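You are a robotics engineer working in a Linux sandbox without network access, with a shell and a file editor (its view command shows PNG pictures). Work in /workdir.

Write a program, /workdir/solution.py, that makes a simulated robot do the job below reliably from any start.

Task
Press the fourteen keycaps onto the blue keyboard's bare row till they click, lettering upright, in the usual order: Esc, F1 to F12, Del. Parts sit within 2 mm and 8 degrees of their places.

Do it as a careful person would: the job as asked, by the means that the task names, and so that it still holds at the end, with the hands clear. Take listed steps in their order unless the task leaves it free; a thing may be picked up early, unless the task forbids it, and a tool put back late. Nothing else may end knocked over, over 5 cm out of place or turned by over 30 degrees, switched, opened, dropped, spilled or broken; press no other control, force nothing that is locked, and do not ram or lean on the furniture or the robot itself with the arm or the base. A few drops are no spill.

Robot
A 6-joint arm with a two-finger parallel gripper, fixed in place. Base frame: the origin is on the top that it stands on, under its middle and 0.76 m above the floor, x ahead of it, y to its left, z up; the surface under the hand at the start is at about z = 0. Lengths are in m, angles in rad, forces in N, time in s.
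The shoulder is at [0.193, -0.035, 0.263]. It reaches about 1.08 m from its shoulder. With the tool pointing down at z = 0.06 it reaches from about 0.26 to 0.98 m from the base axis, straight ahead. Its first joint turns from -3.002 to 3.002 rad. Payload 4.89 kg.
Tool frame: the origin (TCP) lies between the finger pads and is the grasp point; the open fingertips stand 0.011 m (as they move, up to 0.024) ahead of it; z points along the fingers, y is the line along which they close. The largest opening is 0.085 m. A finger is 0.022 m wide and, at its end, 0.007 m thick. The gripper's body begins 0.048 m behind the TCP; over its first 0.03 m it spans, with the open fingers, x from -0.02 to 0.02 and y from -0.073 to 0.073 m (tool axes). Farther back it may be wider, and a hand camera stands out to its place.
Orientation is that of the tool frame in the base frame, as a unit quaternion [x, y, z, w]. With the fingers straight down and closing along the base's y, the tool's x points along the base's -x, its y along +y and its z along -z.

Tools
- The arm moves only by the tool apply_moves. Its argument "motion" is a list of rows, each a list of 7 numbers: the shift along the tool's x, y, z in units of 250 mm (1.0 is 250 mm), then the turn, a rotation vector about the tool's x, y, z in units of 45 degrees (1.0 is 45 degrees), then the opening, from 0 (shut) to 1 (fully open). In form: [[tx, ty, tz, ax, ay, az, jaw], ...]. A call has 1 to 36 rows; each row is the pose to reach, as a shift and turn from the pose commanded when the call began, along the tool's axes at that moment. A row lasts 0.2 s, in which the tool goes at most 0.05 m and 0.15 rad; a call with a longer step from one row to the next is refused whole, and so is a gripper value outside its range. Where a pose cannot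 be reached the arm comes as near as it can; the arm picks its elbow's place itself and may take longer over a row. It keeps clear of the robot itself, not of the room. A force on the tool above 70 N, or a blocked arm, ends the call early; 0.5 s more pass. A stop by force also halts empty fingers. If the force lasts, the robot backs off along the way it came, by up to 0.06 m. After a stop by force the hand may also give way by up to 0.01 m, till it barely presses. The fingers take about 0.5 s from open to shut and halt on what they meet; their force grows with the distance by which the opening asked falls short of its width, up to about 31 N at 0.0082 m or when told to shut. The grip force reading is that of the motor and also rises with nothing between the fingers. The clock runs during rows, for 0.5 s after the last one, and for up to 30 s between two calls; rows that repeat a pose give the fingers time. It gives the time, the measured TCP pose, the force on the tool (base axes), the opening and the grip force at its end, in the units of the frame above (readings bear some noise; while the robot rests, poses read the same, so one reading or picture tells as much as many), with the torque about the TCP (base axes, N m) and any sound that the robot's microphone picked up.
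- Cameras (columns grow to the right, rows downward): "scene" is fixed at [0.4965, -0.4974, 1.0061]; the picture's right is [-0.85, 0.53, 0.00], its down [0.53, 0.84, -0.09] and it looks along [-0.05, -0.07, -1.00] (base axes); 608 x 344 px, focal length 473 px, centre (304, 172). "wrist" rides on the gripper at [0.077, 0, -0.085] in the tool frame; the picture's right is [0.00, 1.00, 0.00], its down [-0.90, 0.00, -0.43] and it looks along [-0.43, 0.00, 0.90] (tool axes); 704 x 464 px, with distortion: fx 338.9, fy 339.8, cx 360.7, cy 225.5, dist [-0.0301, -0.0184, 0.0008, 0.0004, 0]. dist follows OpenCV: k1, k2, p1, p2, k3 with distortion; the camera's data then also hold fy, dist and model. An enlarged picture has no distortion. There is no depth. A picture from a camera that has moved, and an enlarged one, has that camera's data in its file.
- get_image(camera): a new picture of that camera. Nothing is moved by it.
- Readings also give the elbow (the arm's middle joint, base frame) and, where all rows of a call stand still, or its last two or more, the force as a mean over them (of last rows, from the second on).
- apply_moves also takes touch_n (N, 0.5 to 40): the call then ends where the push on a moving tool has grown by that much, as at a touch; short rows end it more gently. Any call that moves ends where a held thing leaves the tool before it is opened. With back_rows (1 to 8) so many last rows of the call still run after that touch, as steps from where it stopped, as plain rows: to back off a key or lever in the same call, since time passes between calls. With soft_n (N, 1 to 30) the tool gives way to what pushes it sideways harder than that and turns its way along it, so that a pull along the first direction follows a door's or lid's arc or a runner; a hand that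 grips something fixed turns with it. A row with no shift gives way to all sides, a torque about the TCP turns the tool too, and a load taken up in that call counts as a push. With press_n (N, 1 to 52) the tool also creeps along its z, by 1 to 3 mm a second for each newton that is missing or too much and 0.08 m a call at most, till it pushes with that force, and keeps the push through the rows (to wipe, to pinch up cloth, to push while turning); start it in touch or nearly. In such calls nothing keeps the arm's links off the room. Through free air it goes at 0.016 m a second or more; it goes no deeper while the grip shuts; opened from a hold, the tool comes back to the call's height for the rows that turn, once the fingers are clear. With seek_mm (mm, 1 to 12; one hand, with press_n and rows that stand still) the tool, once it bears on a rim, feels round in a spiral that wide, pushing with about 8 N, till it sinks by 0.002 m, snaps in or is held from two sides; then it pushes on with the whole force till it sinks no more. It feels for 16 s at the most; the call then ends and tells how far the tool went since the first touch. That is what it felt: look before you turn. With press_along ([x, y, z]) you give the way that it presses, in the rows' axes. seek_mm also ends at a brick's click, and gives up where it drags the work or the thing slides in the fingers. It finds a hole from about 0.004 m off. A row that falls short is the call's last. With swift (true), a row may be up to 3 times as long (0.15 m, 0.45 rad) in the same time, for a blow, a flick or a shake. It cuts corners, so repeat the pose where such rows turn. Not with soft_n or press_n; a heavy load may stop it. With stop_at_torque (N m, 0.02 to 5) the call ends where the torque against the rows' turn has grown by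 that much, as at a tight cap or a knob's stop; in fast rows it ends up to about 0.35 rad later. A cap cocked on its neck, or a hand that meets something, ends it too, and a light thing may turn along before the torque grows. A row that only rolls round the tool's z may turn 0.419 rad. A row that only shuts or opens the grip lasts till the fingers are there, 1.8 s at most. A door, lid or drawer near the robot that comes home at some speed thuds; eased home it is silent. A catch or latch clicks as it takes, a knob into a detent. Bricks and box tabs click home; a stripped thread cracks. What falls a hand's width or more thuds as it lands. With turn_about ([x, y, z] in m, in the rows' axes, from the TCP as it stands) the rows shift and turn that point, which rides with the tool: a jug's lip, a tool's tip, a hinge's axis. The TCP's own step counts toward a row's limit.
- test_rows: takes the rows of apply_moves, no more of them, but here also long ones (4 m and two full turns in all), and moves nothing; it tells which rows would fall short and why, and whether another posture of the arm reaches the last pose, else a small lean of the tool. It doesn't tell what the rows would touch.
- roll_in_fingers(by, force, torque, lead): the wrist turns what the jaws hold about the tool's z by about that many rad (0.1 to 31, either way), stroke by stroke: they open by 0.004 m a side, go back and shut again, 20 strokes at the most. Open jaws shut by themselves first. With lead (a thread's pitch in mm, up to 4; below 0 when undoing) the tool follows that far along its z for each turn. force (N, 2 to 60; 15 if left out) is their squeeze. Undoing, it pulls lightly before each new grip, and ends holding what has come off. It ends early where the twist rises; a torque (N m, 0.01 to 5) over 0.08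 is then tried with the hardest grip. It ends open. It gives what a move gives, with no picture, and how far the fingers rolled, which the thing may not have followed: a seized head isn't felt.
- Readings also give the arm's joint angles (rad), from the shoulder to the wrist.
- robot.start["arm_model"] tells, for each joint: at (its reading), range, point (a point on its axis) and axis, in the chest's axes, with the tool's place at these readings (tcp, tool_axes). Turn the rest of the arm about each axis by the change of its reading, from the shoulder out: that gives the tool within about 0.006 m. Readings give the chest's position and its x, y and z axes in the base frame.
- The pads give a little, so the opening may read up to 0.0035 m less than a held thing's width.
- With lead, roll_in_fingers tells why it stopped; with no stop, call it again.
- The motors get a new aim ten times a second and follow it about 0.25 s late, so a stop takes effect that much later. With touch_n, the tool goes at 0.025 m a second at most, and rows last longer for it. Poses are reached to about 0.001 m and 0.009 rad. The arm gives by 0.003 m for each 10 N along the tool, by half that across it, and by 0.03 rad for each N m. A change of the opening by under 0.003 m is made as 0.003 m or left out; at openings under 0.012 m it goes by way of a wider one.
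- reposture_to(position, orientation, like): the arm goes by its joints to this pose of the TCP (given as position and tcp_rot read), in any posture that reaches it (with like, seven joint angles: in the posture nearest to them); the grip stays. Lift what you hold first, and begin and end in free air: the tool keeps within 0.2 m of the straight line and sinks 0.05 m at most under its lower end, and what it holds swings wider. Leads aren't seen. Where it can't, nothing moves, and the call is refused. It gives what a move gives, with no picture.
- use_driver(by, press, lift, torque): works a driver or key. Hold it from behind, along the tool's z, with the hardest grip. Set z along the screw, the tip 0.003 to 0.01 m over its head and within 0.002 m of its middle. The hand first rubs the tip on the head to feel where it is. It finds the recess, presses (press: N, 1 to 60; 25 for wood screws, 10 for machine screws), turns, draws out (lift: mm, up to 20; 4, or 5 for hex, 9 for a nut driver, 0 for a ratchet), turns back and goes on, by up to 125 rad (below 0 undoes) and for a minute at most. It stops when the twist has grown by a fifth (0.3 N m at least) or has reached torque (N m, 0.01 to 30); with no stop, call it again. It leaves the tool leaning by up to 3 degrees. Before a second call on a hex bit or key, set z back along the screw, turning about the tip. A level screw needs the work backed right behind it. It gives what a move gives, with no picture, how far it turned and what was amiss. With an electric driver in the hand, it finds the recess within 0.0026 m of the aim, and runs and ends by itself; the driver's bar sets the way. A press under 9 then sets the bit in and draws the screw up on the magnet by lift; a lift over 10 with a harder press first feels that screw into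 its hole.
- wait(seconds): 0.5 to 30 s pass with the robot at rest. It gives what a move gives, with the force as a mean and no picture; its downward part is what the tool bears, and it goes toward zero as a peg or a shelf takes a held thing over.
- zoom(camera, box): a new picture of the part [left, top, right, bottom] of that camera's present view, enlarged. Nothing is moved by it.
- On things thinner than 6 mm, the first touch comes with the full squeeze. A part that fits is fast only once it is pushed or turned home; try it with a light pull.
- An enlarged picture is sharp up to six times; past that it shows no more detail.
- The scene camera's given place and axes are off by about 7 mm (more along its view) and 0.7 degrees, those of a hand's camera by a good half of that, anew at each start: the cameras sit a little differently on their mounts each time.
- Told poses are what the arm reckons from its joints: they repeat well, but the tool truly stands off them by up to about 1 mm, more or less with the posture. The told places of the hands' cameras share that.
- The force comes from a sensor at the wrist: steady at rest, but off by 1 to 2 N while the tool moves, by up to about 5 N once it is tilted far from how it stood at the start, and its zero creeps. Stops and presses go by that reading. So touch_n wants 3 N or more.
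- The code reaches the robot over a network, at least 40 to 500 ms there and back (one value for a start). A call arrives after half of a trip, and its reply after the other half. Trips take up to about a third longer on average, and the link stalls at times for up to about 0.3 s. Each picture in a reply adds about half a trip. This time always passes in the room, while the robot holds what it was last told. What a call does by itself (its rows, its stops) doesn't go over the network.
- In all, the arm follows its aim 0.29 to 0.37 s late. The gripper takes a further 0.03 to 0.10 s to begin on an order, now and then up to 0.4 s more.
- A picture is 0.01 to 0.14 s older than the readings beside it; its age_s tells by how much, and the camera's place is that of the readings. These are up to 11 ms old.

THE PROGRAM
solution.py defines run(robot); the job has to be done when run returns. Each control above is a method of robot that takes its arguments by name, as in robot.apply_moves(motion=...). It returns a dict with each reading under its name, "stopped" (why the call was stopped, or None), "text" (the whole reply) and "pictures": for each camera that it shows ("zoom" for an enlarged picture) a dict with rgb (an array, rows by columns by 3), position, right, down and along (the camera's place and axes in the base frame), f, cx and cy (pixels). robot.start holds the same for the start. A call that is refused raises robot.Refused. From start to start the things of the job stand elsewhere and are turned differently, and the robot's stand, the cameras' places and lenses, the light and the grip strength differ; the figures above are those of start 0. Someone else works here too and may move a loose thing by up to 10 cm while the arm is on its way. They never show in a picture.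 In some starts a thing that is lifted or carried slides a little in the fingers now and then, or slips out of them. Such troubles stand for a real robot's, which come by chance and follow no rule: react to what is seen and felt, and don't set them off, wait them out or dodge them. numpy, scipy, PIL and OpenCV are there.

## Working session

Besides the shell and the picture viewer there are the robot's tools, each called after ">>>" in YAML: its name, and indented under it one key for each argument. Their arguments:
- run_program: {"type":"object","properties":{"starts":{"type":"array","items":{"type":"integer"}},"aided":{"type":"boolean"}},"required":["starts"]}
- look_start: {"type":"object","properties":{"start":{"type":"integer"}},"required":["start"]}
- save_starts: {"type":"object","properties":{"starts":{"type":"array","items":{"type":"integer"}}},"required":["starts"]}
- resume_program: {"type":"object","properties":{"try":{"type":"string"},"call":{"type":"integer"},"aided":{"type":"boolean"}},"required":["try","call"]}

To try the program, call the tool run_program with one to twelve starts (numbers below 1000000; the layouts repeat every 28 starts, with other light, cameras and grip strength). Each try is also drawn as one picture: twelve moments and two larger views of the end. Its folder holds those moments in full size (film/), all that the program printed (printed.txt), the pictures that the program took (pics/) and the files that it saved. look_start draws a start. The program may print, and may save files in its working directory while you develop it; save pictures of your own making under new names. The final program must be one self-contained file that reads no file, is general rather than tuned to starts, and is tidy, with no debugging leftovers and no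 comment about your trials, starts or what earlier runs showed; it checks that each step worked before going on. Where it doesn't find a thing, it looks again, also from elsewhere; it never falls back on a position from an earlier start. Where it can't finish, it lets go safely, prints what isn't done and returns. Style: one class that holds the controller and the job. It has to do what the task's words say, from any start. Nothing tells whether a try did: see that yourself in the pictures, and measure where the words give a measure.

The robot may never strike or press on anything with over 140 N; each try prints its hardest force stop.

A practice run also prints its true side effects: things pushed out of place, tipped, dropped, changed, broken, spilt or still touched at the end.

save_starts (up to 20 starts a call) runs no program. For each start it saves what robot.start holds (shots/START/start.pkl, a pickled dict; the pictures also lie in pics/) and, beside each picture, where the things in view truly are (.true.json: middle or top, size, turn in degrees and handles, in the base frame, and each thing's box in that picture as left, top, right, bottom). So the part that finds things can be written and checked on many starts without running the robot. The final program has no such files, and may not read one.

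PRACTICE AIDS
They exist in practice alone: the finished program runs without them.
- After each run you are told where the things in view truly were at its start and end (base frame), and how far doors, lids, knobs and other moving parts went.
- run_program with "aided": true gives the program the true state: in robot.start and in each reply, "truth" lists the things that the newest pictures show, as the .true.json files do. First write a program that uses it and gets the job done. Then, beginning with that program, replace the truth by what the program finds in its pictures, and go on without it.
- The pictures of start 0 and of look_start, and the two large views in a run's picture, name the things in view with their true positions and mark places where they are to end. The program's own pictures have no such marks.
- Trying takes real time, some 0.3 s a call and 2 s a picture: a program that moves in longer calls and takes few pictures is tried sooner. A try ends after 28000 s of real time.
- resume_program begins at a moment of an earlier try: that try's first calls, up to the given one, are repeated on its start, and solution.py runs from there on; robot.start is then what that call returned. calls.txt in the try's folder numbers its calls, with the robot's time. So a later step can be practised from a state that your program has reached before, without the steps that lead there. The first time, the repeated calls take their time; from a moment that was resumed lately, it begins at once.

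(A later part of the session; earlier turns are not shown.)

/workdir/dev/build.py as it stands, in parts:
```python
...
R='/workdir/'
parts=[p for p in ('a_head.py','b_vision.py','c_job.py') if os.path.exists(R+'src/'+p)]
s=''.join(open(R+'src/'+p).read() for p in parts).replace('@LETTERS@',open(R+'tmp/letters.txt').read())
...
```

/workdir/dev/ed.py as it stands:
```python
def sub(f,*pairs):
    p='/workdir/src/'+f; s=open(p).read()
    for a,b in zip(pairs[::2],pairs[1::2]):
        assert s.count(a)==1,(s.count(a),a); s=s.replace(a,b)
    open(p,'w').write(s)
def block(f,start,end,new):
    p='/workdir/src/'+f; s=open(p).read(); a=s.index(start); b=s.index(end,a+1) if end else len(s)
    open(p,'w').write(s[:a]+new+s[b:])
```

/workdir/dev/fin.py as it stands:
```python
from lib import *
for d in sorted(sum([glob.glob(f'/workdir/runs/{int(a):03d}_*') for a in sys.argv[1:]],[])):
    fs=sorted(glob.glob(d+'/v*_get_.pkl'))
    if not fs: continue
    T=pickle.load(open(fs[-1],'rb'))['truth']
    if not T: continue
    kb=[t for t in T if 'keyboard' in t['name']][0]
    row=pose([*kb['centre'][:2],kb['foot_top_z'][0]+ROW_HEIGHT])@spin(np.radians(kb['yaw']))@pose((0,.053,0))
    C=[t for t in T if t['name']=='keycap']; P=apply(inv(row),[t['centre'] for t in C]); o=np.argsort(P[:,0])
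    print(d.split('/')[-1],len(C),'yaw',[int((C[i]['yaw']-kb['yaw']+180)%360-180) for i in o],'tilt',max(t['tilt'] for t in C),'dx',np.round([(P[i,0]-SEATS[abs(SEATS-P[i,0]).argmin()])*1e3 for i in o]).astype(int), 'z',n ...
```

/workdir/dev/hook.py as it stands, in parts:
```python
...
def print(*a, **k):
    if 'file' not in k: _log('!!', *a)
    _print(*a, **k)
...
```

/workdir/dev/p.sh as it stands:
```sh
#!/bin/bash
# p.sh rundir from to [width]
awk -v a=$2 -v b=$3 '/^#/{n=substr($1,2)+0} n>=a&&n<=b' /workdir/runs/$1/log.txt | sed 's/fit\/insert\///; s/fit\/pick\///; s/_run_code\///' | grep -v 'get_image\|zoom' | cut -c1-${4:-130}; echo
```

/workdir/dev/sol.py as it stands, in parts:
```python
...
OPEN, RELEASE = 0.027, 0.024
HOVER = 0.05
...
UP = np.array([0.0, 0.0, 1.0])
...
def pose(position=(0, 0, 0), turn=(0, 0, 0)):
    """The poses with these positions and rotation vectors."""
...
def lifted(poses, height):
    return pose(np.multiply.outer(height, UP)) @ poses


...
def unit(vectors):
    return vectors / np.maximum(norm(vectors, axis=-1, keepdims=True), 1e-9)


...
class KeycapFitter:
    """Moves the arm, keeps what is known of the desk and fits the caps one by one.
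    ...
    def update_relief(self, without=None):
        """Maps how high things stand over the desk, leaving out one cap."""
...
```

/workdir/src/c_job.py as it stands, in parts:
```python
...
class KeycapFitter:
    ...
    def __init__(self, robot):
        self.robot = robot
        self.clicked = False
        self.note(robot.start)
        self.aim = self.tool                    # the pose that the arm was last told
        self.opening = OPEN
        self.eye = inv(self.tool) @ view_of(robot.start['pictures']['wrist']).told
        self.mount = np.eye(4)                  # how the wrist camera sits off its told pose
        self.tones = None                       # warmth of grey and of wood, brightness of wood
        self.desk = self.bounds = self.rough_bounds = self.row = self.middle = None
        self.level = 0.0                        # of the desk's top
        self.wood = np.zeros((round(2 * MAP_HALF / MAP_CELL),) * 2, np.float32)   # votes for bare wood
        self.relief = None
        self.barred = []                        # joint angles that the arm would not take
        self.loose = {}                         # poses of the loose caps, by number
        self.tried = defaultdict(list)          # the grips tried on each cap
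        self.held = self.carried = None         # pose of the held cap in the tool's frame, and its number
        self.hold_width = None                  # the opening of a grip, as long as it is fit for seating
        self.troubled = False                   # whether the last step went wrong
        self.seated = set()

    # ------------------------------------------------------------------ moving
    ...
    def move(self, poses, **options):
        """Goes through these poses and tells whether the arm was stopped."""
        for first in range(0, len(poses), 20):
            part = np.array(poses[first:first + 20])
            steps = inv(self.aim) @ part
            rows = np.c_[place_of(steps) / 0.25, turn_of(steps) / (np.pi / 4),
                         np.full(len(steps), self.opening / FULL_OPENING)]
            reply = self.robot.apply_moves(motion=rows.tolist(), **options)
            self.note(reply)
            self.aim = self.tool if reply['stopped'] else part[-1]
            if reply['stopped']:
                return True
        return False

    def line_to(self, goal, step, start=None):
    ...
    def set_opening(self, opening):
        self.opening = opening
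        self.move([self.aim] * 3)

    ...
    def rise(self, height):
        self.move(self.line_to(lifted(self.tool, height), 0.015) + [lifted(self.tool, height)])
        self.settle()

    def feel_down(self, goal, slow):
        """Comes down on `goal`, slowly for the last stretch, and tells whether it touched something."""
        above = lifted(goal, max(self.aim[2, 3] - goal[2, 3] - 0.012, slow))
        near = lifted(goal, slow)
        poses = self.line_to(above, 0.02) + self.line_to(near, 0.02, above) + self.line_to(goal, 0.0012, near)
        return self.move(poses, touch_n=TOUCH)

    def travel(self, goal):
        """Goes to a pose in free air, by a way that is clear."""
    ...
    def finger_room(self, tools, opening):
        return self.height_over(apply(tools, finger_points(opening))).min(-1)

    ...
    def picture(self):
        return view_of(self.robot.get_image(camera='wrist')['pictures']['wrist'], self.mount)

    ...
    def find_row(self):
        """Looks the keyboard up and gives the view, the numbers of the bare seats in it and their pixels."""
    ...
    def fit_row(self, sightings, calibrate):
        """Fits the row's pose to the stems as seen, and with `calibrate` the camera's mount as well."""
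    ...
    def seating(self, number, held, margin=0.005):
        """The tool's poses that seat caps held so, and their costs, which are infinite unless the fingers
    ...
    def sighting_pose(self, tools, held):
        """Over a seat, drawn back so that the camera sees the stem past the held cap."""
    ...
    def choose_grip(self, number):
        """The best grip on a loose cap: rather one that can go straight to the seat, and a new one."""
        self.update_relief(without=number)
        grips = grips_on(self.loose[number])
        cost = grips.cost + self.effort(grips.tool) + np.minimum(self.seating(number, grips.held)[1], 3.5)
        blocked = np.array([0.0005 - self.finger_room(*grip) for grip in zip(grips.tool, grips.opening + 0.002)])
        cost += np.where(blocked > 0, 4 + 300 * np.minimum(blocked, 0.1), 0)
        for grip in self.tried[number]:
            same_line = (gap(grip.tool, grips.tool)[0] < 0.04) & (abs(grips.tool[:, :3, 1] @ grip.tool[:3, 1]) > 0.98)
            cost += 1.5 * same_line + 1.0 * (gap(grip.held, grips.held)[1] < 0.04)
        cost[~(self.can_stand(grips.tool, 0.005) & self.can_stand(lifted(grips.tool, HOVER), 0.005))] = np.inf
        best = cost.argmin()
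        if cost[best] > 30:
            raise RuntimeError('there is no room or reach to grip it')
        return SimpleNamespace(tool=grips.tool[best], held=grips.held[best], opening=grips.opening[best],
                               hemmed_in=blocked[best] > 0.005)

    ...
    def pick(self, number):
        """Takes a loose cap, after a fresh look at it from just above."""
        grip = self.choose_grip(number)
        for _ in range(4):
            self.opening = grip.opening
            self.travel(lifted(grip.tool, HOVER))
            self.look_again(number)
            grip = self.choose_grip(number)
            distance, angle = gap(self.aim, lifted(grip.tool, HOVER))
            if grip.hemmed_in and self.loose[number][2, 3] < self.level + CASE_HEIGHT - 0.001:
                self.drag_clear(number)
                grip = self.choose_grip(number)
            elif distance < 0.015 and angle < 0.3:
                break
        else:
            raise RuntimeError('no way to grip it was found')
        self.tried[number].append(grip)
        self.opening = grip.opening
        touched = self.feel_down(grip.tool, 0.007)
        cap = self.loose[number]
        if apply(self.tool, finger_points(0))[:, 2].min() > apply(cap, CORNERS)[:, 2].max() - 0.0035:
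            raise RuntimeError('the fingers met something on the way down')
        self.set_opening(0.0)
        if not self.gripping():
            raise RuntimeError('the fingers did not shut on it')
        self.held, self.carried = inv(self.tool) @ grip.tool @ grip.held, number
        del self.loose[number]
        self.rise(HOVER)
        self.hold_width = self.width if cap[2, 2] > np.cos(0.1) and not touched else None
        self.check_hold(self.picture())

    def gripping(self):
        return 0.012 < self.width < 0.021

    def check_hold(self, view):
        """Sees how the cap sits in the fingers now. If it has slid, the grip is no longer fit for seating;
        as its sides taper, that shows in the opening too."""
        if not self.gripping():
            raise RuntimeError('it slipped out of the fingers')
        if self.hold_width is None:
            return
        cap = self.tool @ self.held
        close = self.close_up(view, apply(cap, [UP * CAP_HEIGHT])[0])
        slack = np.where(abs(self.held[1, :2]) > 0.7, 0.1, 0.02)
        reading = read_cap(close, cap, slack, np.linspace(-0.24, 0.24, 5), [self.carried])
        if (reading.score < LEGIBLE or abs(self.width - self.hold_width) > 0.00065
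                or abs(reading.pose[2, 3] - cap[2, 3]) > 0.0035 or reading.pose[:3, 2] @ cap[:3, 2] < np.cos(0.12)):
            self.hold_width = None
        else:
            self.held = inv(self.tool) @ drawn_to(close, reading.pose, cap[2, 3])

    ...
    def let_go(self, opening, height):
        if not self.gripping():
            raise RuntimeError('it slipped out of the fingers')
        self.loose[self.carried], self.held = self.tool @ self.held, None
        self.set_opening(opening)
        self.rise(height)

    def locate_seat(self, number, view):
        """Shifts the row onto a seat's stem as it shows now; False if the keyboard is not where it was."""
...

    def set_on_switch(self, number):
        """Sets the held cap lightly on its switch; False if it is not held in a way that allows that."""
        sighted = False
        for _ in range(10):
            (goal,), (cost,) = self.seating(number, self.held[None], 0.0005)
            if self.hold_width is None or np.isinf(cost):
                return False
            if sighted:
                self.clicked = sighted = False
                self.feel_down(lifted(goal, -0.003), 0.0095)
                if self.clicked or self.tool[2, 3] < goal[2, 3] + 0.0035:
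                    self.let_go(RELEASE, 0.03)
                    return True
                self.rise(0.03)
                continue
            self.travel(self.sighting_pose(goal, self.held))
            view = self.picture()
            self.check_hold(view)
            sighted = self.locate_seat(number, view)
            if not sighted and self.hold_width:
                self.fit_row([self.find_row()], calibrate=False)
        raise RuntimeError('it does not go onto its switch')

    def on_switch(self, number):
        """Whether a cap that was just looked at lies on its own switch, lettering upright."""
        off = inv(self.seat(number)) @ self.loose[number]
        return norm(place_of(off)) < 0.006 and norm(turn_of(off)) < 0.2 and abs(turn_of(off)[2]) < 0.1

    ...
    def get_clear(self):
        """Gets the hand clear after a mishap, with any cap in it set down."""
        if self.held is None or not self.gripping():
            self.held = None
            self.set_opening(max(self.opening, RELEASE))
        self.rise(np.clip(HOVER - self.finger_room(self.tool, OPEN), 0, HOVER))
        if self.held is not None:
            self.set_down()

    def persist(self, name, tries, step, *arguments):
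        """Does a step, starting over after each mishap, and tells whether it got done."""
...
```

```bash
cd /workdir; cp -r src tmp/src_028; python3 dev/rep.py 28 | grep -v "^    survey\|  row \[\|All fourteen\|!! calls\|  leans" | cut -c1-175; python3 dev/fin.py 28 | cut -d't' -f1-4 | cut -c1-90
```

```text
== 028_start100
  #87   held F1 0.998 vs plan [-2.68  0.36 -0.98] [-0.34  3.23  0.2 ] tip 5.4 ERR [-1.9   0.12  3.21] [ 0.04  3.14 -0.54] tilt 3 
== 028_start103
== 028_start104
  #87   held F1 0.997 vs plan [ 2.52  0.57 -0.75] [ 0.06 -0.74  3.36] tip 4.8 ERR [ 0.6   1.5  -0.49] [-0.12  0.18 -0.26] tilt 1 
  #259 !! F8: it does not lie where it was thought to
== 028_start105
  #114   held F1 0.992 vs plan [ 0.51  0.13 -0.47] [-0.07 -0.4   0.09] tip 4.4 ERR [0.75 0.12 1.63] [ 0.05  0.17 -0.36] tilt 2 UNFIT
  #156   held F2 0.990 vs plan [ 3.05 -0.16 -0.75] [-0.23 -3.    0.31] tip 5.2 ERR [-0.66 -2.11  3.61] [-0.   -2.92 -0.37] tilt 1 
  #161   held F2 0.992 vs plan [ 3.17 -0.06 -0.99] [-0.27 -3.09  0.3 ] tip 5.5 ERR [-0.96 -2.11  2.42] [-0.14  0.2   0.07] tilt 2 
  #166   held F2 0.993 vs plan [ 2.91 -0.43 -1.23] [-0.28 -3.    0.29] tip 5.7 ERR [-1.07 -1.19  2.29] [-0.31  0.25  0.05] tilt 2 
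  #171   held F2 0.993 vs plan [ 3.25 -0.46 -1.46] [-0.3  -2.89  0.19] tip 5.9 ERR [-0.6  -1.78  2.65] [0.05 0.11 0.02] tilt 1 
  #176   held F2 0.993 vs plan [ 2.98 -0.09 -1.66] [-0.34 -2.94  0.24] tip 6.1 ERR [-0.82 -1.71  2.18] [-0.46 -0.04  0.5 ] tilt 1 
  #178 !! F2: it does not go onto its switch
  #319   held F7 0.986 vs plan [ 0.01 -0.27 -0.46] [-0.13  0.3   0.4 ] tip 4.5 ERR [ 1.03 -0.54  5.03] [-0.17  0.01  0.8 ] tilt 7 UNFIT
  #334   held F7 0.991 vs plan [-0.09  0.09 -0.31] [ 0.09 -0.32  0.08] tip 4.3 ERR [-0.01 -0.47  1.06] [-0.16 -0.24  0.07] tilt 1 UNFIT
  #443   sits F10 False 0.995 [-0.96 -0.45  0.7 ] [ 0.   -0.01  7.19]
  #443 !! F10: it did not stay on its switch
  #504   held F12 0.996 vs plan [-0.29 -0.34  0.2 ] [ 0.03  0.59 -0.95] tip 3.8 ERR [ 0.06 -0.    1.4 ] [ 0.02  0.15 -1.15] tilt 3 UNFIT
== 028_start107
== 028_start108
  #332   held F9 0.991 vs plan [ 3.11 -0.15  0.02] [-0.05 -1.92 -0.41] tip 3.8 ERR [-2.59  0.43  2.9 ] [ 0.04 -1.57 -0.67] tilt 0 
  #335   held F9 0.991 vs plan [ 2.78  0.09 -0.25] [-0.01 -1.8  -0.31] tip 4.1 ERR [-1.8  -0.04  3.17] [ 0.1   0.15 -0.42] tilt 2 
  #340   held F9 0.992 vs plan [ 3.06 -0.1  -0.45] [ 0.02 -1.94 -0.32] tip 4.3 ERR [-1.72  0.15  3.06] [ 0.13  0.12 -0.44] tilt 2 
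  #342 t596 fit/set_on_switch/rise 4 [ 725.2 -259.2   69. ] F [-0.5, 0.4, -0.3] w 0.0 28.0  stopped in row 4: the held thing left the tool; the commanded pose is now the measu
  #344 !! F9: it slipped out of the fingers
  #356   held F9 0.607 vs plan [-0.26 -0.39 -0.61] [ 0.26 -0.09  0.01] tip 3.3 ERR [-2.58  0.26  5.76] [  0.12 -38.2   -0.48] tilt 38 UNFIT
== 028_start110
  #99 !! F1: the fingers did not shut on it
  #348 t524 fit/pick/rise 5 [688.2 549.4  58.6] F [-0.3, 0.5, -0.7] w 0.0 24.5  stopped in row 5: the held thing left the tool; the commanded pose is now the measured one
  #349 !! F10: it slipped out of the fingers
  #362   held TUMBLED 0.404 vs plan [ 0.    0.02 -0.02] [ 0.1   0.21 -0.23] tip -10.3 ERR [ 0.11  0.05 10.36] [-125.97 -128.45   -0.13] tilt 180 UNFIT
  #378   held TUMBLED 0.246 vs plan [-0.23 -0.08  0.42] [-0.1  -0.22 -0.18] tip -8.8 ERR [-5.1  -2.34 10.35] [ 137.03    1.17 -115.69] tilt 98 UNFIT
== 028_start111
== 028_start88
  #389   held F12 0.997 vs plan [-0.06  0.22  0.47] [-0.14  0.41 -0.09] tip 3.5 ERR [0.01 0.09 2.59] [-0.03 -0.43 -0.36] tilt 1 UNFIT
== 028_start96
  #146 t261 fit/set_on_switch/travel 19 [688.6  10.   58.8] F [-1.3, 0.2, 0.5] w 0.0 20.9  stopped in row 3: the held thing left the tool; the commanded pose is now the measur
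  #146 !! F2: a move was stopped
  #220   held F4 0.995 vs plan [0.12 0.3  0.26] [-0.05  1.23  0.67] tip 3.8 ERR [0.79 0.25 3.15] [0.13 0.23 1.02] tilt 2 UNFIT
  #452   held F12 0.995 vs plan [-1.15 -0.28 -0.54] [-0.08 -1.08  5.53] tip 4.5 ERR [0.23 0.77 0.2 ] [ 0.07 -1.23  0.22] tilt 1 
== 028_start97
  #425 !! F12: no way to grip it was found
== 028_start99
  #207 !! F5: it does not lie where it was thought to
028_start100 14 yaw [-1, -1, -1, -1, -1, -1, -1, -1, -1, 2, -1, 0, 1, 0] til
028_start103 14 yaw [0, 0, 0, 0, 0, 0, 0, 0, 0, 0, 0, 0, 0, 0] til
028_start104 14 yaw [0, 0, 2, 0, 0, 0, 0, -1, 2, 0, 0, 0, 0, -1] til
028_start105 14 yaw [3, 0, 0, 0, 3, 0, 0, 0, -1, 0, -1, 0, -3, 1] til
028_start107 14 yaw [-1, 0, -1, 0, -1, 0, -1, 1, -1, -1, -1, 0, 0, 0] til
028_start108 14 yaw [0, 0, -1, 0, -1, 0, 0, 5, 0, 0, 0, 0, 0, 0] til
028_start110 14 yaw [0, -3, -1, -1, 0, 0, 0, -1, -1, 0, 0, 3, 0, 0] til
028_start111 14 yaw [0, 1, 0, 0, 0, 1, 1, 0, -4, 0, 0, 0, 1, 0] til
028_start88 14 yaw [0, 0, 0, 0, 0, 0, 0, 0, 0, 0, 0, 0, 0, 0] til
028_start96 14 yaw [2, 0, 0, 0, -1, 0, 0, 0, 1, 0, -1, -1, -2, 0] til
028_start97 14 yaw [0, 0, 1, 1, 0, 1, 0, 0, 0, 0, 0, 1, 1, 1] til
028_start99 14 yaw [0, 0, -5, 0, 0, 0, 0, 0, 0, 0, 0, 0, 0, 0] til
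```

```bash
cd /workdir; bash dev/p.sh 028_start105 148 160 150;  bash dev/p.sh 028_start108 326 333 150; bash dev/p.sh 028_start100 82 93 150; bash dev/p.sh 028_start97 411 436 150
```

```text
#148 t256 feel_down 9 [313.3 444.4   9.4] F [0.6, -0.2, 0.2] w 0.0267 0.0  
  touch pick False True [ 0.34 -0.47  0.58] lean 5
#149 t257 set_opening 3 [313.2 444.3   9.4] F [0.61, -0.06, 0.51] w 0.0158 24.7  
#150 t259 rise 5 [312.9 444.   59.5] F [0.2, -0.3, -1.1] w 0.0158 25.2  
  held F2 0.995 vs plan [ 0.52 -0.13 -0.55] [-0.22  0.2   0.57] tip 4.5 ERR [ 0.2  -0.12  0.02] [-0.01  0.22  0.58] tilt 0 
#153 t265 fit/set_on_switch/travel 20 [609.5 405.6  60. ] F [0.6, -0.2, -0.8] w 0.0152 24.5  
#154 t268 fit/set_on_switch/travel 13 [783.8 383.   60.3] F [1.0, 0.1, -0.3] w 0.0152 24.5  
  held F2 0.990 vs plan [ 3.05 -0.16 -0.75] [-0.23 -3.    0.31] tip 5.2 ERR [-0.66 -2.11  3.61] [-0.   -2.92 -0.37] tilt 1 
  seat F2 [ 0.41 -0.08  0.  ] [ 0.  0. -0.]
#157 t271 fit/set_on_switch/feel_down 10 [781.4 380.   48.2] F [0.1, -0.6, 0.9] w 0.0152 25.2  stopped in row 3: the force on the tool changed by as m
  touch set_on_switch True False [-0.07  1.45 17.2 ] lean 2
#158 t272 fit/set_on_switch/rise 4 [781.8 378.9  77.6] F [0.8, 0.0, -0.3] w 0.0152 24.6  
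#159 t274 fit/set_on_switch/travel 2 [782.8 381.6  61.5] F [1.1, 0.1, 0.1] w 0.0152 24.8  

  read [962.03 -70.14 -10.36] F9 0.998 [962.03 -69.59 -15.91] [ -0.     0.   171.75] ERR [0.03 0.41 0.09] [ 0.    0.   -0.25] tilt 0
  grip F9 lean 0 open 27 direct [0.] room 0.7 q [-0.23  1.36  0.47  1.83  1.57 -0.08]
#328 t578 feel_down 11 [962.9 -69.7  12.2] F [-0.1, 0.5, 0.3] w 0.0269 0.0  
  touch pick False True [ 0.87 -0.11 -0.29] lean 0
#329 t580 set_opening 3 [962.9 -69.7  12.3] F [-0.16, 0.33, 0.59] w 0.016 33.3  
#330 t581 rise 5 [963.3 -70.1  62.3] F [-0.2, -0.2, -0.5] w 0.0151 33.9  
  held F9 0.991 vs plan [ 3.11 -0.15  0.02] [-0.05 -1.92 -0.41] tip 3.8 ERR [-2.59  0.43  2.9 ] [ 0.04 -1.57 -0.67] tilt 0 
#333 t586 fit/set_on_switch/travel 12 [ 727.  -258.9   59.9] F [-0.4, 0.6, -0.5] w 0.0151 33.1  

  read [601.17 503.4  -10.6 ] F1 0.998 [600.45 503.23 -15.75] [-0.   -0.   -7.52] ERR [0.45 0.23 0.25] [-0.   -0.   -0.52] tilt 0
  grip F1 lean 10 open 27 direct [0.] room 1.0 q [0.53 0.96 1.28 2.1  1.46 0.65]
#83 t132 feel_down 9 [602.2 503.2  13.8] F [0.3, 0.1, -0.4] w 0.0268 0.1  
  touch pick False True [0.89 0.09 0.24] lean 10
#84 t134 set_opening 3 [602.2 503.2  13.9] F [0.09, -0.23, -0.27] w 0.016 41.7  
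#85 t135 rise 5 [602.5 503.1  64.5] F [-0.9, -0.1, -1.5] w 0.0152 42.0  
  held F1 0.998 vs plan [-2.68  0.36 -0.98] [-0.34  3.23  0.2 ] tip 5.4 ERR [-1.9   0.12  3.21] [ 0.04  3.14 -0.54] tilt 3 
#88 t139 fit/set_on_switch/travel 11 [524.7 225.4  60.8] F [-0.4, 0.1, -0.7] w 0.0152 41.5  
  held F1 0.997 vs plan [-2.46  0.39 -1.39] [-0.36  3.55  0.05] tip 5.8 ERR [-0.95 -0.05  1.97] [0.15 0.28 0.11] tilt 1 
  seat F1 [-0.01  0.08  0.  ] [ 0.  0. -0.]
#91 t142 fit/set_on_switch/feel_down 10 [520.1 222.3  38.4] F [-0.4, -0.9, -0.2] w 0.0152 41.6  stopped in row 7: the force on the tool changed by as 
  touch set_on_switch True False [-0.57  0.13  5.92] lean 6
#92 t144 set_on_switch/let_go/set_opening 3 [521.1 222.2  38.5] F [-0.55, -0.42, -0.12] w 0.024 0.0  
#93 t145 set_on_switch/let_go/rise 4 [521.7 222.2  68.8] F [0.0, 0.5, -2.3] w 0.024 0.1  

#411 t668 fit/set_down/feel_down 13 [ 474.6 -173.    32.8] F [0.4, -0.1, 1.4] w 0.0163 21.3  stopped in row 12: the force on the tool changed by as mu
  touch set_down True True [0.02 0.52 3.42] lean 19
#412 t670 set_down/let_go/set_opening 3 [ 474.6 -173.    32.8] F [0.45, -0.15, 1.19] w 0.0317 0.0  
#413 t672 set_down/let_go/rise 5 [ 474.6 -173.1   82.9] F [0.5, 0.1, 0.4] w 0.0317 0.0  
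  grip F12 lean 45 open 27 direct [0.09] room 0.9 q [-0.41  0.71  1.85  1.95  2.1  -0.63]
#414 t677 travel 20 [ 483.7 -171.1   81.1] F [3.0, 1.0, 1.3] w 0.0269 0.0  
  read [ 475.   -175.      9.84] F12 0.998 [ 475.71 -174.7     3.57] [ 0.   0.  22.4] ERR [-0.29  1.3  -0.43] [0.  0.  0.4] tilt 0
  grip F12 lean 10 open 27 direct [inf] room 0.6 q [-0.62  0.49  2.22  2.62  1.72 -1.  ]
#417 t680 travel 8 [ 476.5 -174.9   83.6] F [1.4, 0.1, 0.8] w 0.0269 0.1  
  read [ 475.71 -174.7     9.37] F12 0.997 [ 475.65 -174.82    3.65] [ 0.   -0.   22.33] ERR [-0.35  1.18 -0.35] [ 0.   -0.    0.33] tilt 0
  grip F12 lean 45 open 27 direct [0.09] room 0.5 q [-0.41  0.71  1.84  1.94  2.1  -0.63]
#420 t683 travel 8 [ 484.8 -171.1   81. ] F [2.6, 0.9, 1.2] w 0.0269 0.0  
  read [ 475.65 -174.82    9.45] F12 0.998 [ 476.07 -174.86    3.59] [ 0.    0.   22.38] ERR [ 0.07  1.14 -0.41] [0.   0.   0.38] tilt 0
  grip F12 lean 10 open 27 direct [inf] room 0.6 q [-0.62  0.49  2.22  2.62  1.72 -1.  ]
#423 t686 travel 8 [ 477.  -174.5   82.9] F [0.2, 0.0, 0.8] w 0.0269 0.1  
  read [ 476.07 -174.86    9.39] F12 0.997 [ 475.73 -174.61    3.72] [ 0.   -0.   22.35] ERR [-0.27  1.39 -0.28] [-0.   -0.    0.35] tilt 0
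  grip F12 lean 45 open 27 direct [0.09] room 0.6 q [-0.41  0.71  1.84  1.94  2.1  -0.63]
!! F12: no way to grip it was found
#426 t689 persist/get_clear/set_opening 3 [ 476.9 -174.5   82.8] F [0.57, -0.11, 0.67] w 0.0269 0.0  
#427 t690 persist/get_clear/rise 2 [ 476.9 -174.5   82.8] F [0.7, -0.3, 0.5] w 0.0269 0.0  
  grip F12 lean 45 open 27 direct [0.09] room 0.6 q [-0.41  0.71  1.84  1.94  2.1  -0.63]
#428 t692 travel 8 [ 484.6 -171.1   81.3] F [2.8, 0.9, 1.4] w 0.0269 0.0  
  read [ 475.73 -174.61    9.52] F12 0.998 [ 475.84 -174.78    3.61] [ 0.    0.   22.39] ERR [-0.16  1.22 -0.39] [0.   0.   0.39] tilt 0
  grip F12 lean 55 open 27 direct [0.] room 0.5 q [-0.37  0.8   1.72  1.72  2.17 -0.5 ]
#431 t697 feel_down 11 [ 487.4 -169.9   29. ] F [3.0, 1.4, 1.8] w 0.0269 0.1  
  touch pick False True [-0.18  0.05 -0.05] lean 55
#432 t699 set_opening 3 [ 487.4 -169.9   29. ] F [3.36, 1.4, 1.96] w 0.0166 21.4  
#433 t701 rise 5 [ 487.1 -169.9   78.5] F [3.8, 0.9, 1.6] w 0.0166 21.8  
  held F12 0.997 vs plan [ 0.28 -0.13 -0.07] [ 0.01  0.04 -0.21] tip 4.1 ERR [ 0.73  1.19 -1.02] [-0.05 -0.04  0.44] tilt 0 
#436 t705 fit/set_on_switch/travel 14 [270.7  79.   78. ] F [3.2, 1.2, 1.8] w 0.0166 22.0  
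```

```bash
cd /workdir/dev; cat > t26.py <<'EOF'
import sys,glob,re,numpy as np
np.set_printoptions(precision=2,suppress=True,linewidth=200)
nums=lambda s:[float(x) for x in re.findall(r'-?\d+\.?\d*(?:e-?\d+)?',s)]
R=[]
for d in sorted(sum([glob.glob(f'/workdir/runs/{int(a):03d}_*') for a in sys.argv[1:]],[])):
    w0=w1=None
    for l in open(d+'/log.txt'):
        if 'pick/set_opening' in l: w0=nums(l.split(' w ')[1])[0]; first=True
        if 'pick/rise' in l: w1=nums(l.split(' w ')[1])[0]; n=l.split()[0]
        if l.startswith('  grip'): op=l.split()[5]
        if l.startswith('  held') and 'TUMBLED' not in l and first:
            first=False; v=nums(l.split('vs plan')[1]); e=nums(l.split('ERR')[1]) if 'ERR' in l else [np.nan]*7
            R.append([(w1-w0)*1e3,*v[:3],e[2]])
            if abs(w1-w0)>0.00025 or abs(v[0])>1.6 or abs(e[2])>2.2: print(d[-12:],n,f'dw {(w1-w0)*1e3:.1f}','open',op,v[:6],'err',e[:3],'UNFIT' in l)
R=np.array(R); print(len(R),np.nanmedian(abs(R),0),np.nanquantile(abs(R),.95,axis=0))
EOF
python3 t26.py 27 28
```

```text
/027_start17 #440 dw -0.3 open 27 [1.12, -0.26, -0.5, 0.05, -0.39, 0.08] err [-0.3, 0.18, 1.45] False
/027_start57 #103 dw 0.0 open 27 [0.11, -0.76, -0.5, -0.33, -0.12, 0.04] err [0.1, 2.3, 3.95] True
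/027_start66 #194 dw 0.0 open 30 [-1.98, 0.18, -0.93, -0.18, 0.07, -1.82] err [1.0, 1.49, -0.05] False
028_start100 #85 dw -0.8 open 27 [-2.68, 0.36, -0.98, -0.34, 3.23, 0.2] err [-1.9, 0.12, 3.21] False
028_start104 #81 dw 0.0 open 33 [1.83, 0.32, -0.69, 0.06, -0.9, 3.55] err [0.11, 0.44, 0.34] False
028_start108 #330 dw -0.9 open 27 [3.11, -0.15, 0.02, -0.05, -1.92, -0.41] err [-2.59, 0.43, 2.9] False
028_start108 #355 dw 0.0 open 27 [-0.26, -0.39, -0.61, 0.26, -0.09, 0.01] err [-2.58, 0.26, 5.76] True
367 [0.   0.3  0.24 0.32 0.42] [0.   1.05 0.83 0.99 1.16]
```

```bash
cd /workdir/dev; cat > e2.py <<'EOF'
from ed import *
sub('c_job.py','''        self.relief = None
''','''        self.relief = np.zeros_like(self.wood)  # how high things stand over the desk
''','''            self.aim = self.tool if reply['stopped'] else part[-1]
''','''            self.aim = self.tool if reply['stopped'] else part[-1]
            if self.held is not None and not self.gripping():
                self.held = None
                raise RuntimeError('it slipped out of the fingers')
''','''        blocked = np.array([0.0005 - self.finger_room(*grip) for grip in zip(grips.tool, grips.opening + 0.002)])
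        cost += np.where(blocked > 0, 4 + 300 * np.minimum(blocked, 0.1), 0)
''','''        blocked = np.array([-self.finger_room(*grip) for grip in zip(grips.tool, grips.opening + 0.002)])
        cost += np.interp(blocked, [0, 0.001, 0.1], [0, 4.5, 34])
''','''        else:
            raise RuntimeError('no way to grip it was found')
''','''        else:
            self.travel(lifted(grip.tool, HOVER))
''','''        self.rise(HOVER)
        self.hold_width = self.width if cap[2, 2] > np.cos(0.1) and not touched else None
''','''        self.hold_width = self.width if cap[2, 2] > np.cos(0.1) and not touched else None
        self.rise(HOVER)
''','''        if not self.gripping():
            raise RuntimeError('it slipped out of the fingers')
        if self.hold_width is None:
''','''        if self.hold_width is None:
''','''> 0.00065''','''> 0.00045''',
'''        if not self.gripping():
            raise RuntimeError('it slipped out of the fingers')
        self.loose[self.carried], self.held''','''        self.loose[self.carried], self.held''',
'''        if self.held is None or not self.gripping():
            self.held = None
            self.set_opening(max(self.opening, RELEASE))
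''','''        if self.held is None and self.opening == 0:
            self.set_opening(max(self.width + 0.006, RELEASE))
''','''        self.troubled = False
        self.persist('Hand', 1, self.withdraw)
''','''        self.troubled = False
        self.persist('Hand', 2, self.withdraw)
''')
block('c_job.py','''    def set_on_switch(''','''    def on_switch(''','''    def set_on_switch(self, number):
        """Sets the held cap lightly on its switch; False if it is not held in a way that allows that."""
        sighted = False
        for _ in range(4):
            (goal,), (cost,) = self.seating(number, self.held[None], 0.0005)
            if self.hold_width is None or np.isinf(cost):
                return False
            if sighted:
                break
            self.travel(self.sighting_pose(goal, self.held))
            view = self.picture()
            self.check_hold(view)
            sighted = self.locate_seat(number, view)
            if not sighted and self.hold_width:
                self.fit_row([self.find_row()], calibrate=False)
        else:
            raise RuntimeError('its switch cannot be seen')
        self.clicked = False
        self.feel_down(lifted(goal, -0.003), 0.0095)
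        if not self.clicked and self.tool[2, 3] > goal[2, 3] + 0.0035:
            self.rise(0.03)
            return False
        self.let_go(RELEASE, 0.03)
        return True

''')
EOF
python3 e2.py; python3 build.py hook.py; python3 -c "import sol"; awk 'length>120{print FILENAME": "FNR": "length}' ../src/*.py; which pyflakes flake8 pycodestyle; python3 -m pyflakes --version; cat build.py
```

```text
../src/b_vision.py: 95: 122
../src/b_vision.py: 140: 121
../src/c_job.py: 433: 124
../src/c_job.py: 471: 124
import sys,os
R='/workdir/'
parts=[p for p in ('a_head.py','b_vision.py','c_job.py') if os.path.exists(R+'src/'+p)]
s=''.join(open(R+'src/'+p).read() for p in parts).replace('@LETTERS@',open(R+'tmp/letters.txt').read())
open(R+'dev/sol.py','w').write(s)
for h in sys.argv[1:]: s+='\n'+open(R+'dev/'+h).read()
if len(parts)==3: open(R+'solution.py','w').write(s)which: no pyflakes in (/usr/local/sbin:/usr/local/bin:/usr/sbin:/usr/bin:/sbin:/bin)
which: no flake8 in (/usr/local/sbin:/usr/local/bin:/usr/sbin:/usr/bin:/sbin:/bin)
which: no pycodestyle in (/usr/local/sbin:/usr/local/bin:/usr/sbin:/usr/bin:/sbin:/bin)
python3.13: No module named pyflakes
```

```bash
cd /workdir/dev; cat > shift.py <<'EOF'
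_fit0 = KeycapFitter.fit; _done = set(); _rng = np.random.default_rng(3)
def _fit(s, n):
    if n in (1, 4, 7, 9, 11, 12, 13) and n not in _done:
        _done.add(n); d = unit(_rng.normal(size=3) * (1, 1, 0)) * _rng.uniform(0.01, 0.1)
        if n in (4, 12): d = np.array([0.01905 * (1 if n == 4 else -1), 0, 0])
        s.row = s.row @ pose(d, UP * _rng.uniform(-0.25, 0.25) * (n not in (4, 12))); s.update_relief(); print('SHIFT', n, d * 1e3)
    _fit0(s, n)
KeycapFitter.fit = _fit
EOF
python3 build.py hook.py shift.py
```

```text
(no output)
```

>>> run_program:
  starts: [112,122]
  aided: true

```text
start 112: the program ran to its end; ended at 799 s after 531 calls; force stops 0; side effects: none; picture: runs/029_start112/film.png
truly, at the start (base frame, m): blue keyboard middle [0.36, -0.698, -0.003], turned 124.0 degrees; keycap middle [0.503, -0.407, -0.014], turned 44.0 degrees; keycap middle [0.715, -0.77, -0.014], turned -113.0 degrees; keycap middle [0.535, -0.434, -0.014], turned 16.0 degrees; keycap middle [0.539, -0.611, -0.01], turned -83.0 degrees; keycap middle [0.623, -0.74, -0.01], turned -17.0 degrees; keycap middle [0.583, -0.462, -0.014], turned 70.0 degrees; keycap middle [0.476, -0.51, -0.01], turned -47.0 degrees; keycap middle [0.663, -0.559, -0.014], turned -40.0 degrees; keycap middle [0.521, -0.5, -0.01], turned 160.0 degrees; keycap middle [0.7, -0.622, -0.014], turned 110.0 degrees; keycap middle [0.609, -0.54, -0.014], turned 106.0 degrees; keycap middle [0.397, -0.497, -0.01], turned 139.0 degrees; keycap middle [0.586, -0.827, -0.014], turned 48.0 degrees; keycap middle [0.459, -0.571, -0.01], turned -145.0 degrees; drying tray middle [0.434, -0.492, -0.016], turned 139.0 degrees
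truly, at the end (base frame, m): blue keyboard middle [0.36, -0.698, -0.003], turned 124.0 degrees; keycap middle [0.394, -0.847, 0.01], turned 124.0 degrees; keycap middle [0.378, -0.824, 0.01], turned 123.0 degrees; keycap middle [0.368, -0.808, 0.01], turned 124.0 degrees; keycap middle [0.357, -0.792, 0.01], turned 124.0 degrees; keycap middle [0.347, -0.776, 0.01], turned 124.0 degrees; keycap middle [0.331, -0.752, 0.01], turned 123.0 degrees; keycap middle [0.32, -0.736, 0.01], turned 124.0 degrees; keycap middle [0.31, -0.72, 0.01], turned 124.0 degrees; keycap middle [0.299, -0.705, 0.01], turned 126.0 degrees; keycap middle [0.283, -0.681, 0.01], turned 123.0 degrees; keycap middle [0.273, -0.665, 0.01], turned 123.0 degrees; keycap middle [0.262, -0.649, 0.01], turned 123.0 degrees; keycap middle [0.252, -0.633, 0.01], turned 124.0 degrees; keycap middle [0.236, -0.609, 0.01], turned 125.0 degrees; drying tray middle [0.434, -0.492, -0.016], turned 139.0 degrees
SHIFT 1 [ 38.94 -48.76   0.  ]
SHIFT 4 [19.05  0.    0.  ]
F6: the fingers did not shut on it
SHIFT 7 [ 33.87 -52.9   -0.  ]
SHIFT 9 [-45.76  56.44  -0.  ]
SHIFT 11 [ 0.6  38.25  0.  ]
SHIFT 12 [-19.05   0.     0.  ]
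SHIFT 13 [-27.21  -8.95   0.  ]
All fourteen caps clicked into place.
calls 531 time 798.8 cpu 30

start 122: the program ran to its end; ended at 1470 s after 1189 calls; force stops 0; side effects: none; picture: runs/029_start122/film.png
truly, at the start (base frame, m): blue keyboard middle [0.673, 0.288, -0.003], turned 78.0 degrees; keycap middle [0.429, 0.24, -0.014], turned -29.0 degrees; keycap middle [0.55, 0.706, -0.014], turned -102.0 degrees; keycap middle [0.549, 0.497, -0.01], turned 79.0 degrees; keycap middle [0.457, 0.452, -0.01], turned 145.0 degrees; keycap middle [0.444, 0.413, -0.01], turned 92.0 degrees; keycap middle [0.249, 0.373, -0.014], turned 67.0 degrees; keycap middle [0.376, 0.364, -0.01], turned -138.0 degrees; keycap middle [0.413, 0.608, -0.014], turned 67.0 degrees; keycap middle [0.523, 0.627, -0.014], turned 143.0 degrees; keycap middle [0.715, 0.622, -0.014], turned 78.0 degrees; keycap middle [0.647, 0.604, -0.01], turned 169.0 degrees; keycap middle [0.264, 0.426, -0.014], turned 132.0 degrees; keycap middle [0.485, 0.601, -0.014], turned 129.0 degrees; keycap middle [0.445, 0.558, -0.014], turned -3.0 degrees; drying tray middle [0.389, 0.4, -0.016], turned -135.0 degrees
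truly, at the end (base frame, m): blue keyboard middle [0.609, 0.258, -0.003], turned 100.0 degrees; keycap middle [0.582, 0.107, 0.01], turned 100.0 degrees; keycap middle [0.55, 0.706, -0.014], turned -102.0 degrees; keycap middle [0.573, 0.154, 0.01], turned 100.0 degrees; keycap middle [0.57, 0.173, 0.01], turned 100.0 degrees; keycap middle [0.566, 0.192, 0.01], turned 101.0 degrees; keycap middle [0.249, 0.373, -0.014], turned 67.0 degrees; keycap middle [0.558, 0.238, 0.01], turned 100.0 degrees; keycap middle [0.413, 0.608, -0.014], turned 67.0 degrees; keycap middle [0.523, 0.627, -0.014], turned 143.0 degrees; keycap middle [0.715, 0.622, -0.014], turned 78.0 degrees; keycap middle [0.542, 0.323, 0.01], turned 105.0 degrees; keycap middle [0.264, 0.426, -0.014], turned 132.0 degrees; keycap middle [0.485, 0.601, -0.014], turned 129.0 degrees; keycap middle [0.445, 0.558, -0.014], turned -3.0 degrees; drying tray middle [0.389, 0.4, -0.016], turned -135.0 degrees
ve was stopped
F8: a move was stopped
F8: a move was stopped
F8: a move was stopped
F8: a move was stopped
SHIFT 9 [-45.76  56.44  -0.  ]
F9: there is no room or reach to grip it
F9: there is no room or reach to grip it
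F9: there is no room or reach to grip it
F9: there is no room or reach to grip it
F9: there is no room or reach to grip it
F9: there is no room or reach to grip it
SHIFT 11 [ 0.6  38.25  0.  ]
F11: a move was stopped
F11: a move was stopped
F11: a move was stopped
F11: a move was stopped
F11: a move was stopped
F11: a move was stopped
SHIFT 12 [-19.05   0.     0.  ]
F12: a move was stopped
F12: a move was stopped
F12: a move was stopped
F12: a move was stopped
F12: a move was stopped
F12: a move was stopped
SHIFT 13 [-27.21  -8.95   0.  ]
Del: a move was stopped
Del: a move was stopped
Del: a move was stopped
Del: a move was stopped
Del: a move was stopped
Del: a move was stopped
Row: a move was stopped
F1: a move was stopped
F1: a move was stopped
F1: a move was stopped
F1: a move was stopped
F1: a move was stopped
F1: a move was stopped
F3: it slipped out of the fingers
F3: it slipped out of the fingers
F3: it slipped out of the fingers
F3: it slipped out of the fingers
F3: it slipped out of the fingers
F3: the fingers met something on the way down
F5: it does not lie where it was thought to
F5: a move was stopped
F5: a move was stopped
F5: a move was stopped
F5: a move was stopped
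F5: a move was stopped
F7: a move was stopped
F7: a move was stopped
F7: a move was stopped
F7: a move was stopped
F7: a move was stopped
F7: a move was stopped
F8: a move was stopped
F8: a move was stopped
F8: a move was stopped
F8: a move was stopped
F8: a move was stopped
F8: a move was stopped
F9: there is no room or reach to grip it
F9: there is no room or reach to grip it
F9: there is no room or reach to grip it
F9: there is no room or reach to grip it
F9: there is no room or reach to grip it
F9: there is no room or reach to grip it
F11: a move was stopped
F11: a move was stopped
F11: it was not found
F11: it does not lie where it was thought to
F11: a move was stopped
F11: a move was stopped
F12: a move was stopped
F12: a move was stopped
F12: a move was stopped
F12: a move was stopped
F12: a move was stopped
F12: a move was stopped
Del: a move was stopped
Del: a move was stopped
Del: a move was stopped
Del: a move was stopped
Del: a move was stopped
Del: a move was stopped
Not fitted: F1, F3, F5, F7, F8, F9, F11, F12, Del
calls 1189 time 1470.0 cpu 353
```

```bash
cd /workdir; grep -n "!!" runs/029_start122/log.txt | head -20; python3 dev/rep.py 029_start122 | head -30 | cut -c1-200
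```

```text
32:!! Caps: a move was stopped
35:!! Caps: a move was stopped
38:!! Caps: a move was stopped
42:!! Esc: a move was stopped
81:!! SHIFT 1 [ 38.94 -48.76   0.  ]
102:!! F1: it does not lie where it was thought to
135:!! F1: a move was stopped
140:!! F1: a move was stopped
143:!! F1: a move was stopped
146:!! F1: a move was stopped
149:!! F1: a move was stopped
229:!! SHIFT 4 [19.05  0.    0.  ]
292:!! F5: a move was stopped
304:!! F5: a move was stopped
307:!! F5: a move was stopped
310:!! F5: a move was stopped
313:!! F5: a move was stopped
316:!! F5: a move was stopped
357:!! SHIFT 7 [ 33.87 -52.9   -0.  ]
405:!! F7: a move was stopped
== 029_start122
  #26 t53 survey/look_at/travel 4 [734.4 169.6 145.7] F [-0.2, -0.9, 0.4] w 0.0267 0.0  stopped in row 4: the arm was blocked; the commanded pose is now the measured one
  #26 !! Caps: a move was stopped
  #28 t55 survey/look_at/travel 4 [734.  170.7 145.6] F [-0.2, -0.7, 0.3] w 0.0267 0.0  stopped in row 2: the arm was blocked (forearm on something outside); the commanded pose is now the measured o
  #30 t57 survey/look_at/travel 4 [734.3 172.6 146. ] F [0.2, -0.5, 0.4] w 0.0267 0.0  stopped in row 2: the arm was blocked (forearm on something outside); the commanded pose is now the measured o
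  #32 t59 fit/pick/travel 12 [722.8 174.4 142.7] F [0.0, -0.2, 0.3] w 0.0267 0.2  stopped in row 3: the arm was blocked; the commanded pose is now the measured one
  #32 !! Esc: a move was stopped
  #59 !! SHIFT 1 [ 38.94 -48.76   0.  ]
  #74 !! F1: it does not lie where it was thought to
  #98 t145 survey/look_at/travel 17 [738.6  81.9 137.5] F [0.4, 0.6, 0.8] w 0.0267 0.0  stopped in row 16: the arm was blocked; the commanded pose is now the measured one
  #98 !! F1: a move was stopped
  #102 t150 survey/look_at/travel 4 [650.2  20.6 145.9] F [0.2, 0.1, 0.7] w 0.0267 0.1  stopped in row 4: the arm was blocked; the commanded pose is now the measured one
  #104 t152 survey/look_at/travel 3 [646.3  19.  145.3] F [0.4, 0.1, 0.7] w 0.0267 0.1  stopped in row 2: the arm was blocked; the commanded pose is now the measured one
  #106 t154 survey/look_at/travel 3 [631.9   8.  145.4] F [0.7, -0.1, 0.5] w 0.0267 0.1  stopped in row 3: the arm was blocked (hand on something outside); the commanded pose is now the measured one
  #108 t157 survey/look_at/travel 4 [607.1   2.  143.4] F [0.4, 0.3, 0.4] w 0.0267 0.0  stopped in row 3: the arm was blocked; the commanded pose is now the measured one
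  #120   seat F2 None
  #162 !! SHIFT 4 [19.05  0.    0.  ]
  #173   seat F4 None
  #208 t299 survey/look_at/travel 11 [737.6 140.5 145.7] F [0.2, -0.2, 0.6] w 0.0 31.0  stopped in row 10: the arm was blocked; the commanded pose is now the measured one
  #208 !! F5: a move was stopped
  #217 t310 survey/look_at/travel 4 [660.2  23.5 145. ] F [0.2, 0.2, 0.8] w 0.0239 0.0  stopped in row 4: the arm was blocked (hand on something outside); the commanded pose is now the measured one
  #219 t312 survey/look_at/travel 3 [656.5  22.2 144.6] F [0.7, 0.0, 0.8] w 0.0239 0.0  stopped in row 2: the arm was blocked; the commanded pose is now the measured one
  #221 t315 survey/look_at/travel 3 [650.   20.8 144.3] F [0.4, -0.1, 0.8] w 0.0239 0.1  stopped in row 2: the arm was blocked; the commanded pose is now the measured one
  #223 t317 survey/look_at/travel 3 [647.5  19.7 144.2] F [0.6, 0.3, 0.9] w 0.0239 0.1  stopped in row 2: the arm was blocked; the commanded pose is now the measured one
  #225 t319 survey/look_at/travel 3 [638.9  13.3 144.2] F [0.5, -0.2, 0.9] w 0.0239 0.0  stopped in row 3: the arm was blocked; the commanded pose is now the measured one
  #254 !! SHIFT 7 [ 33.87 -52.9   -0.  ]
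  #285 t392 survey/look_at/travel 12 [684.3 110.5 145.7] F [0.1, -0.5, 0.4] w 0.0 31.4  stopped in row 8: the arm was blocked (forearm on something outside); the commanded pose is now the measured o
  #285 !! F7: a move was stopped
  #288 t396 survey/look_at/travel 3 [680.7 111.4 143.7] F [0.1, -0.7, 0.5] w 0.0239 0.1  stopped in row 2: the arm was blocked (forearm on something outside); the commanded pose is now the measured o
  #290 t398 survey/look_at/travel 3 [677.4 113.2 142. ] F [0.2, -0.3, 0.5] w 0.0239 0.1  stopped in row 2: the arm was blocked (forearm on something outside); the commanded pose is now the measured oTraceback (most recent call last):
  File "/workdir/dev/rep.py", line 12, in <module>
    if 'stopped' in l and 'feel_down' not in l: print(' ',l[:200])
                                                ~~~~~^^^^^^^^^^^^^
BrokenPipeError: [Errno 32] Broken pipe
```

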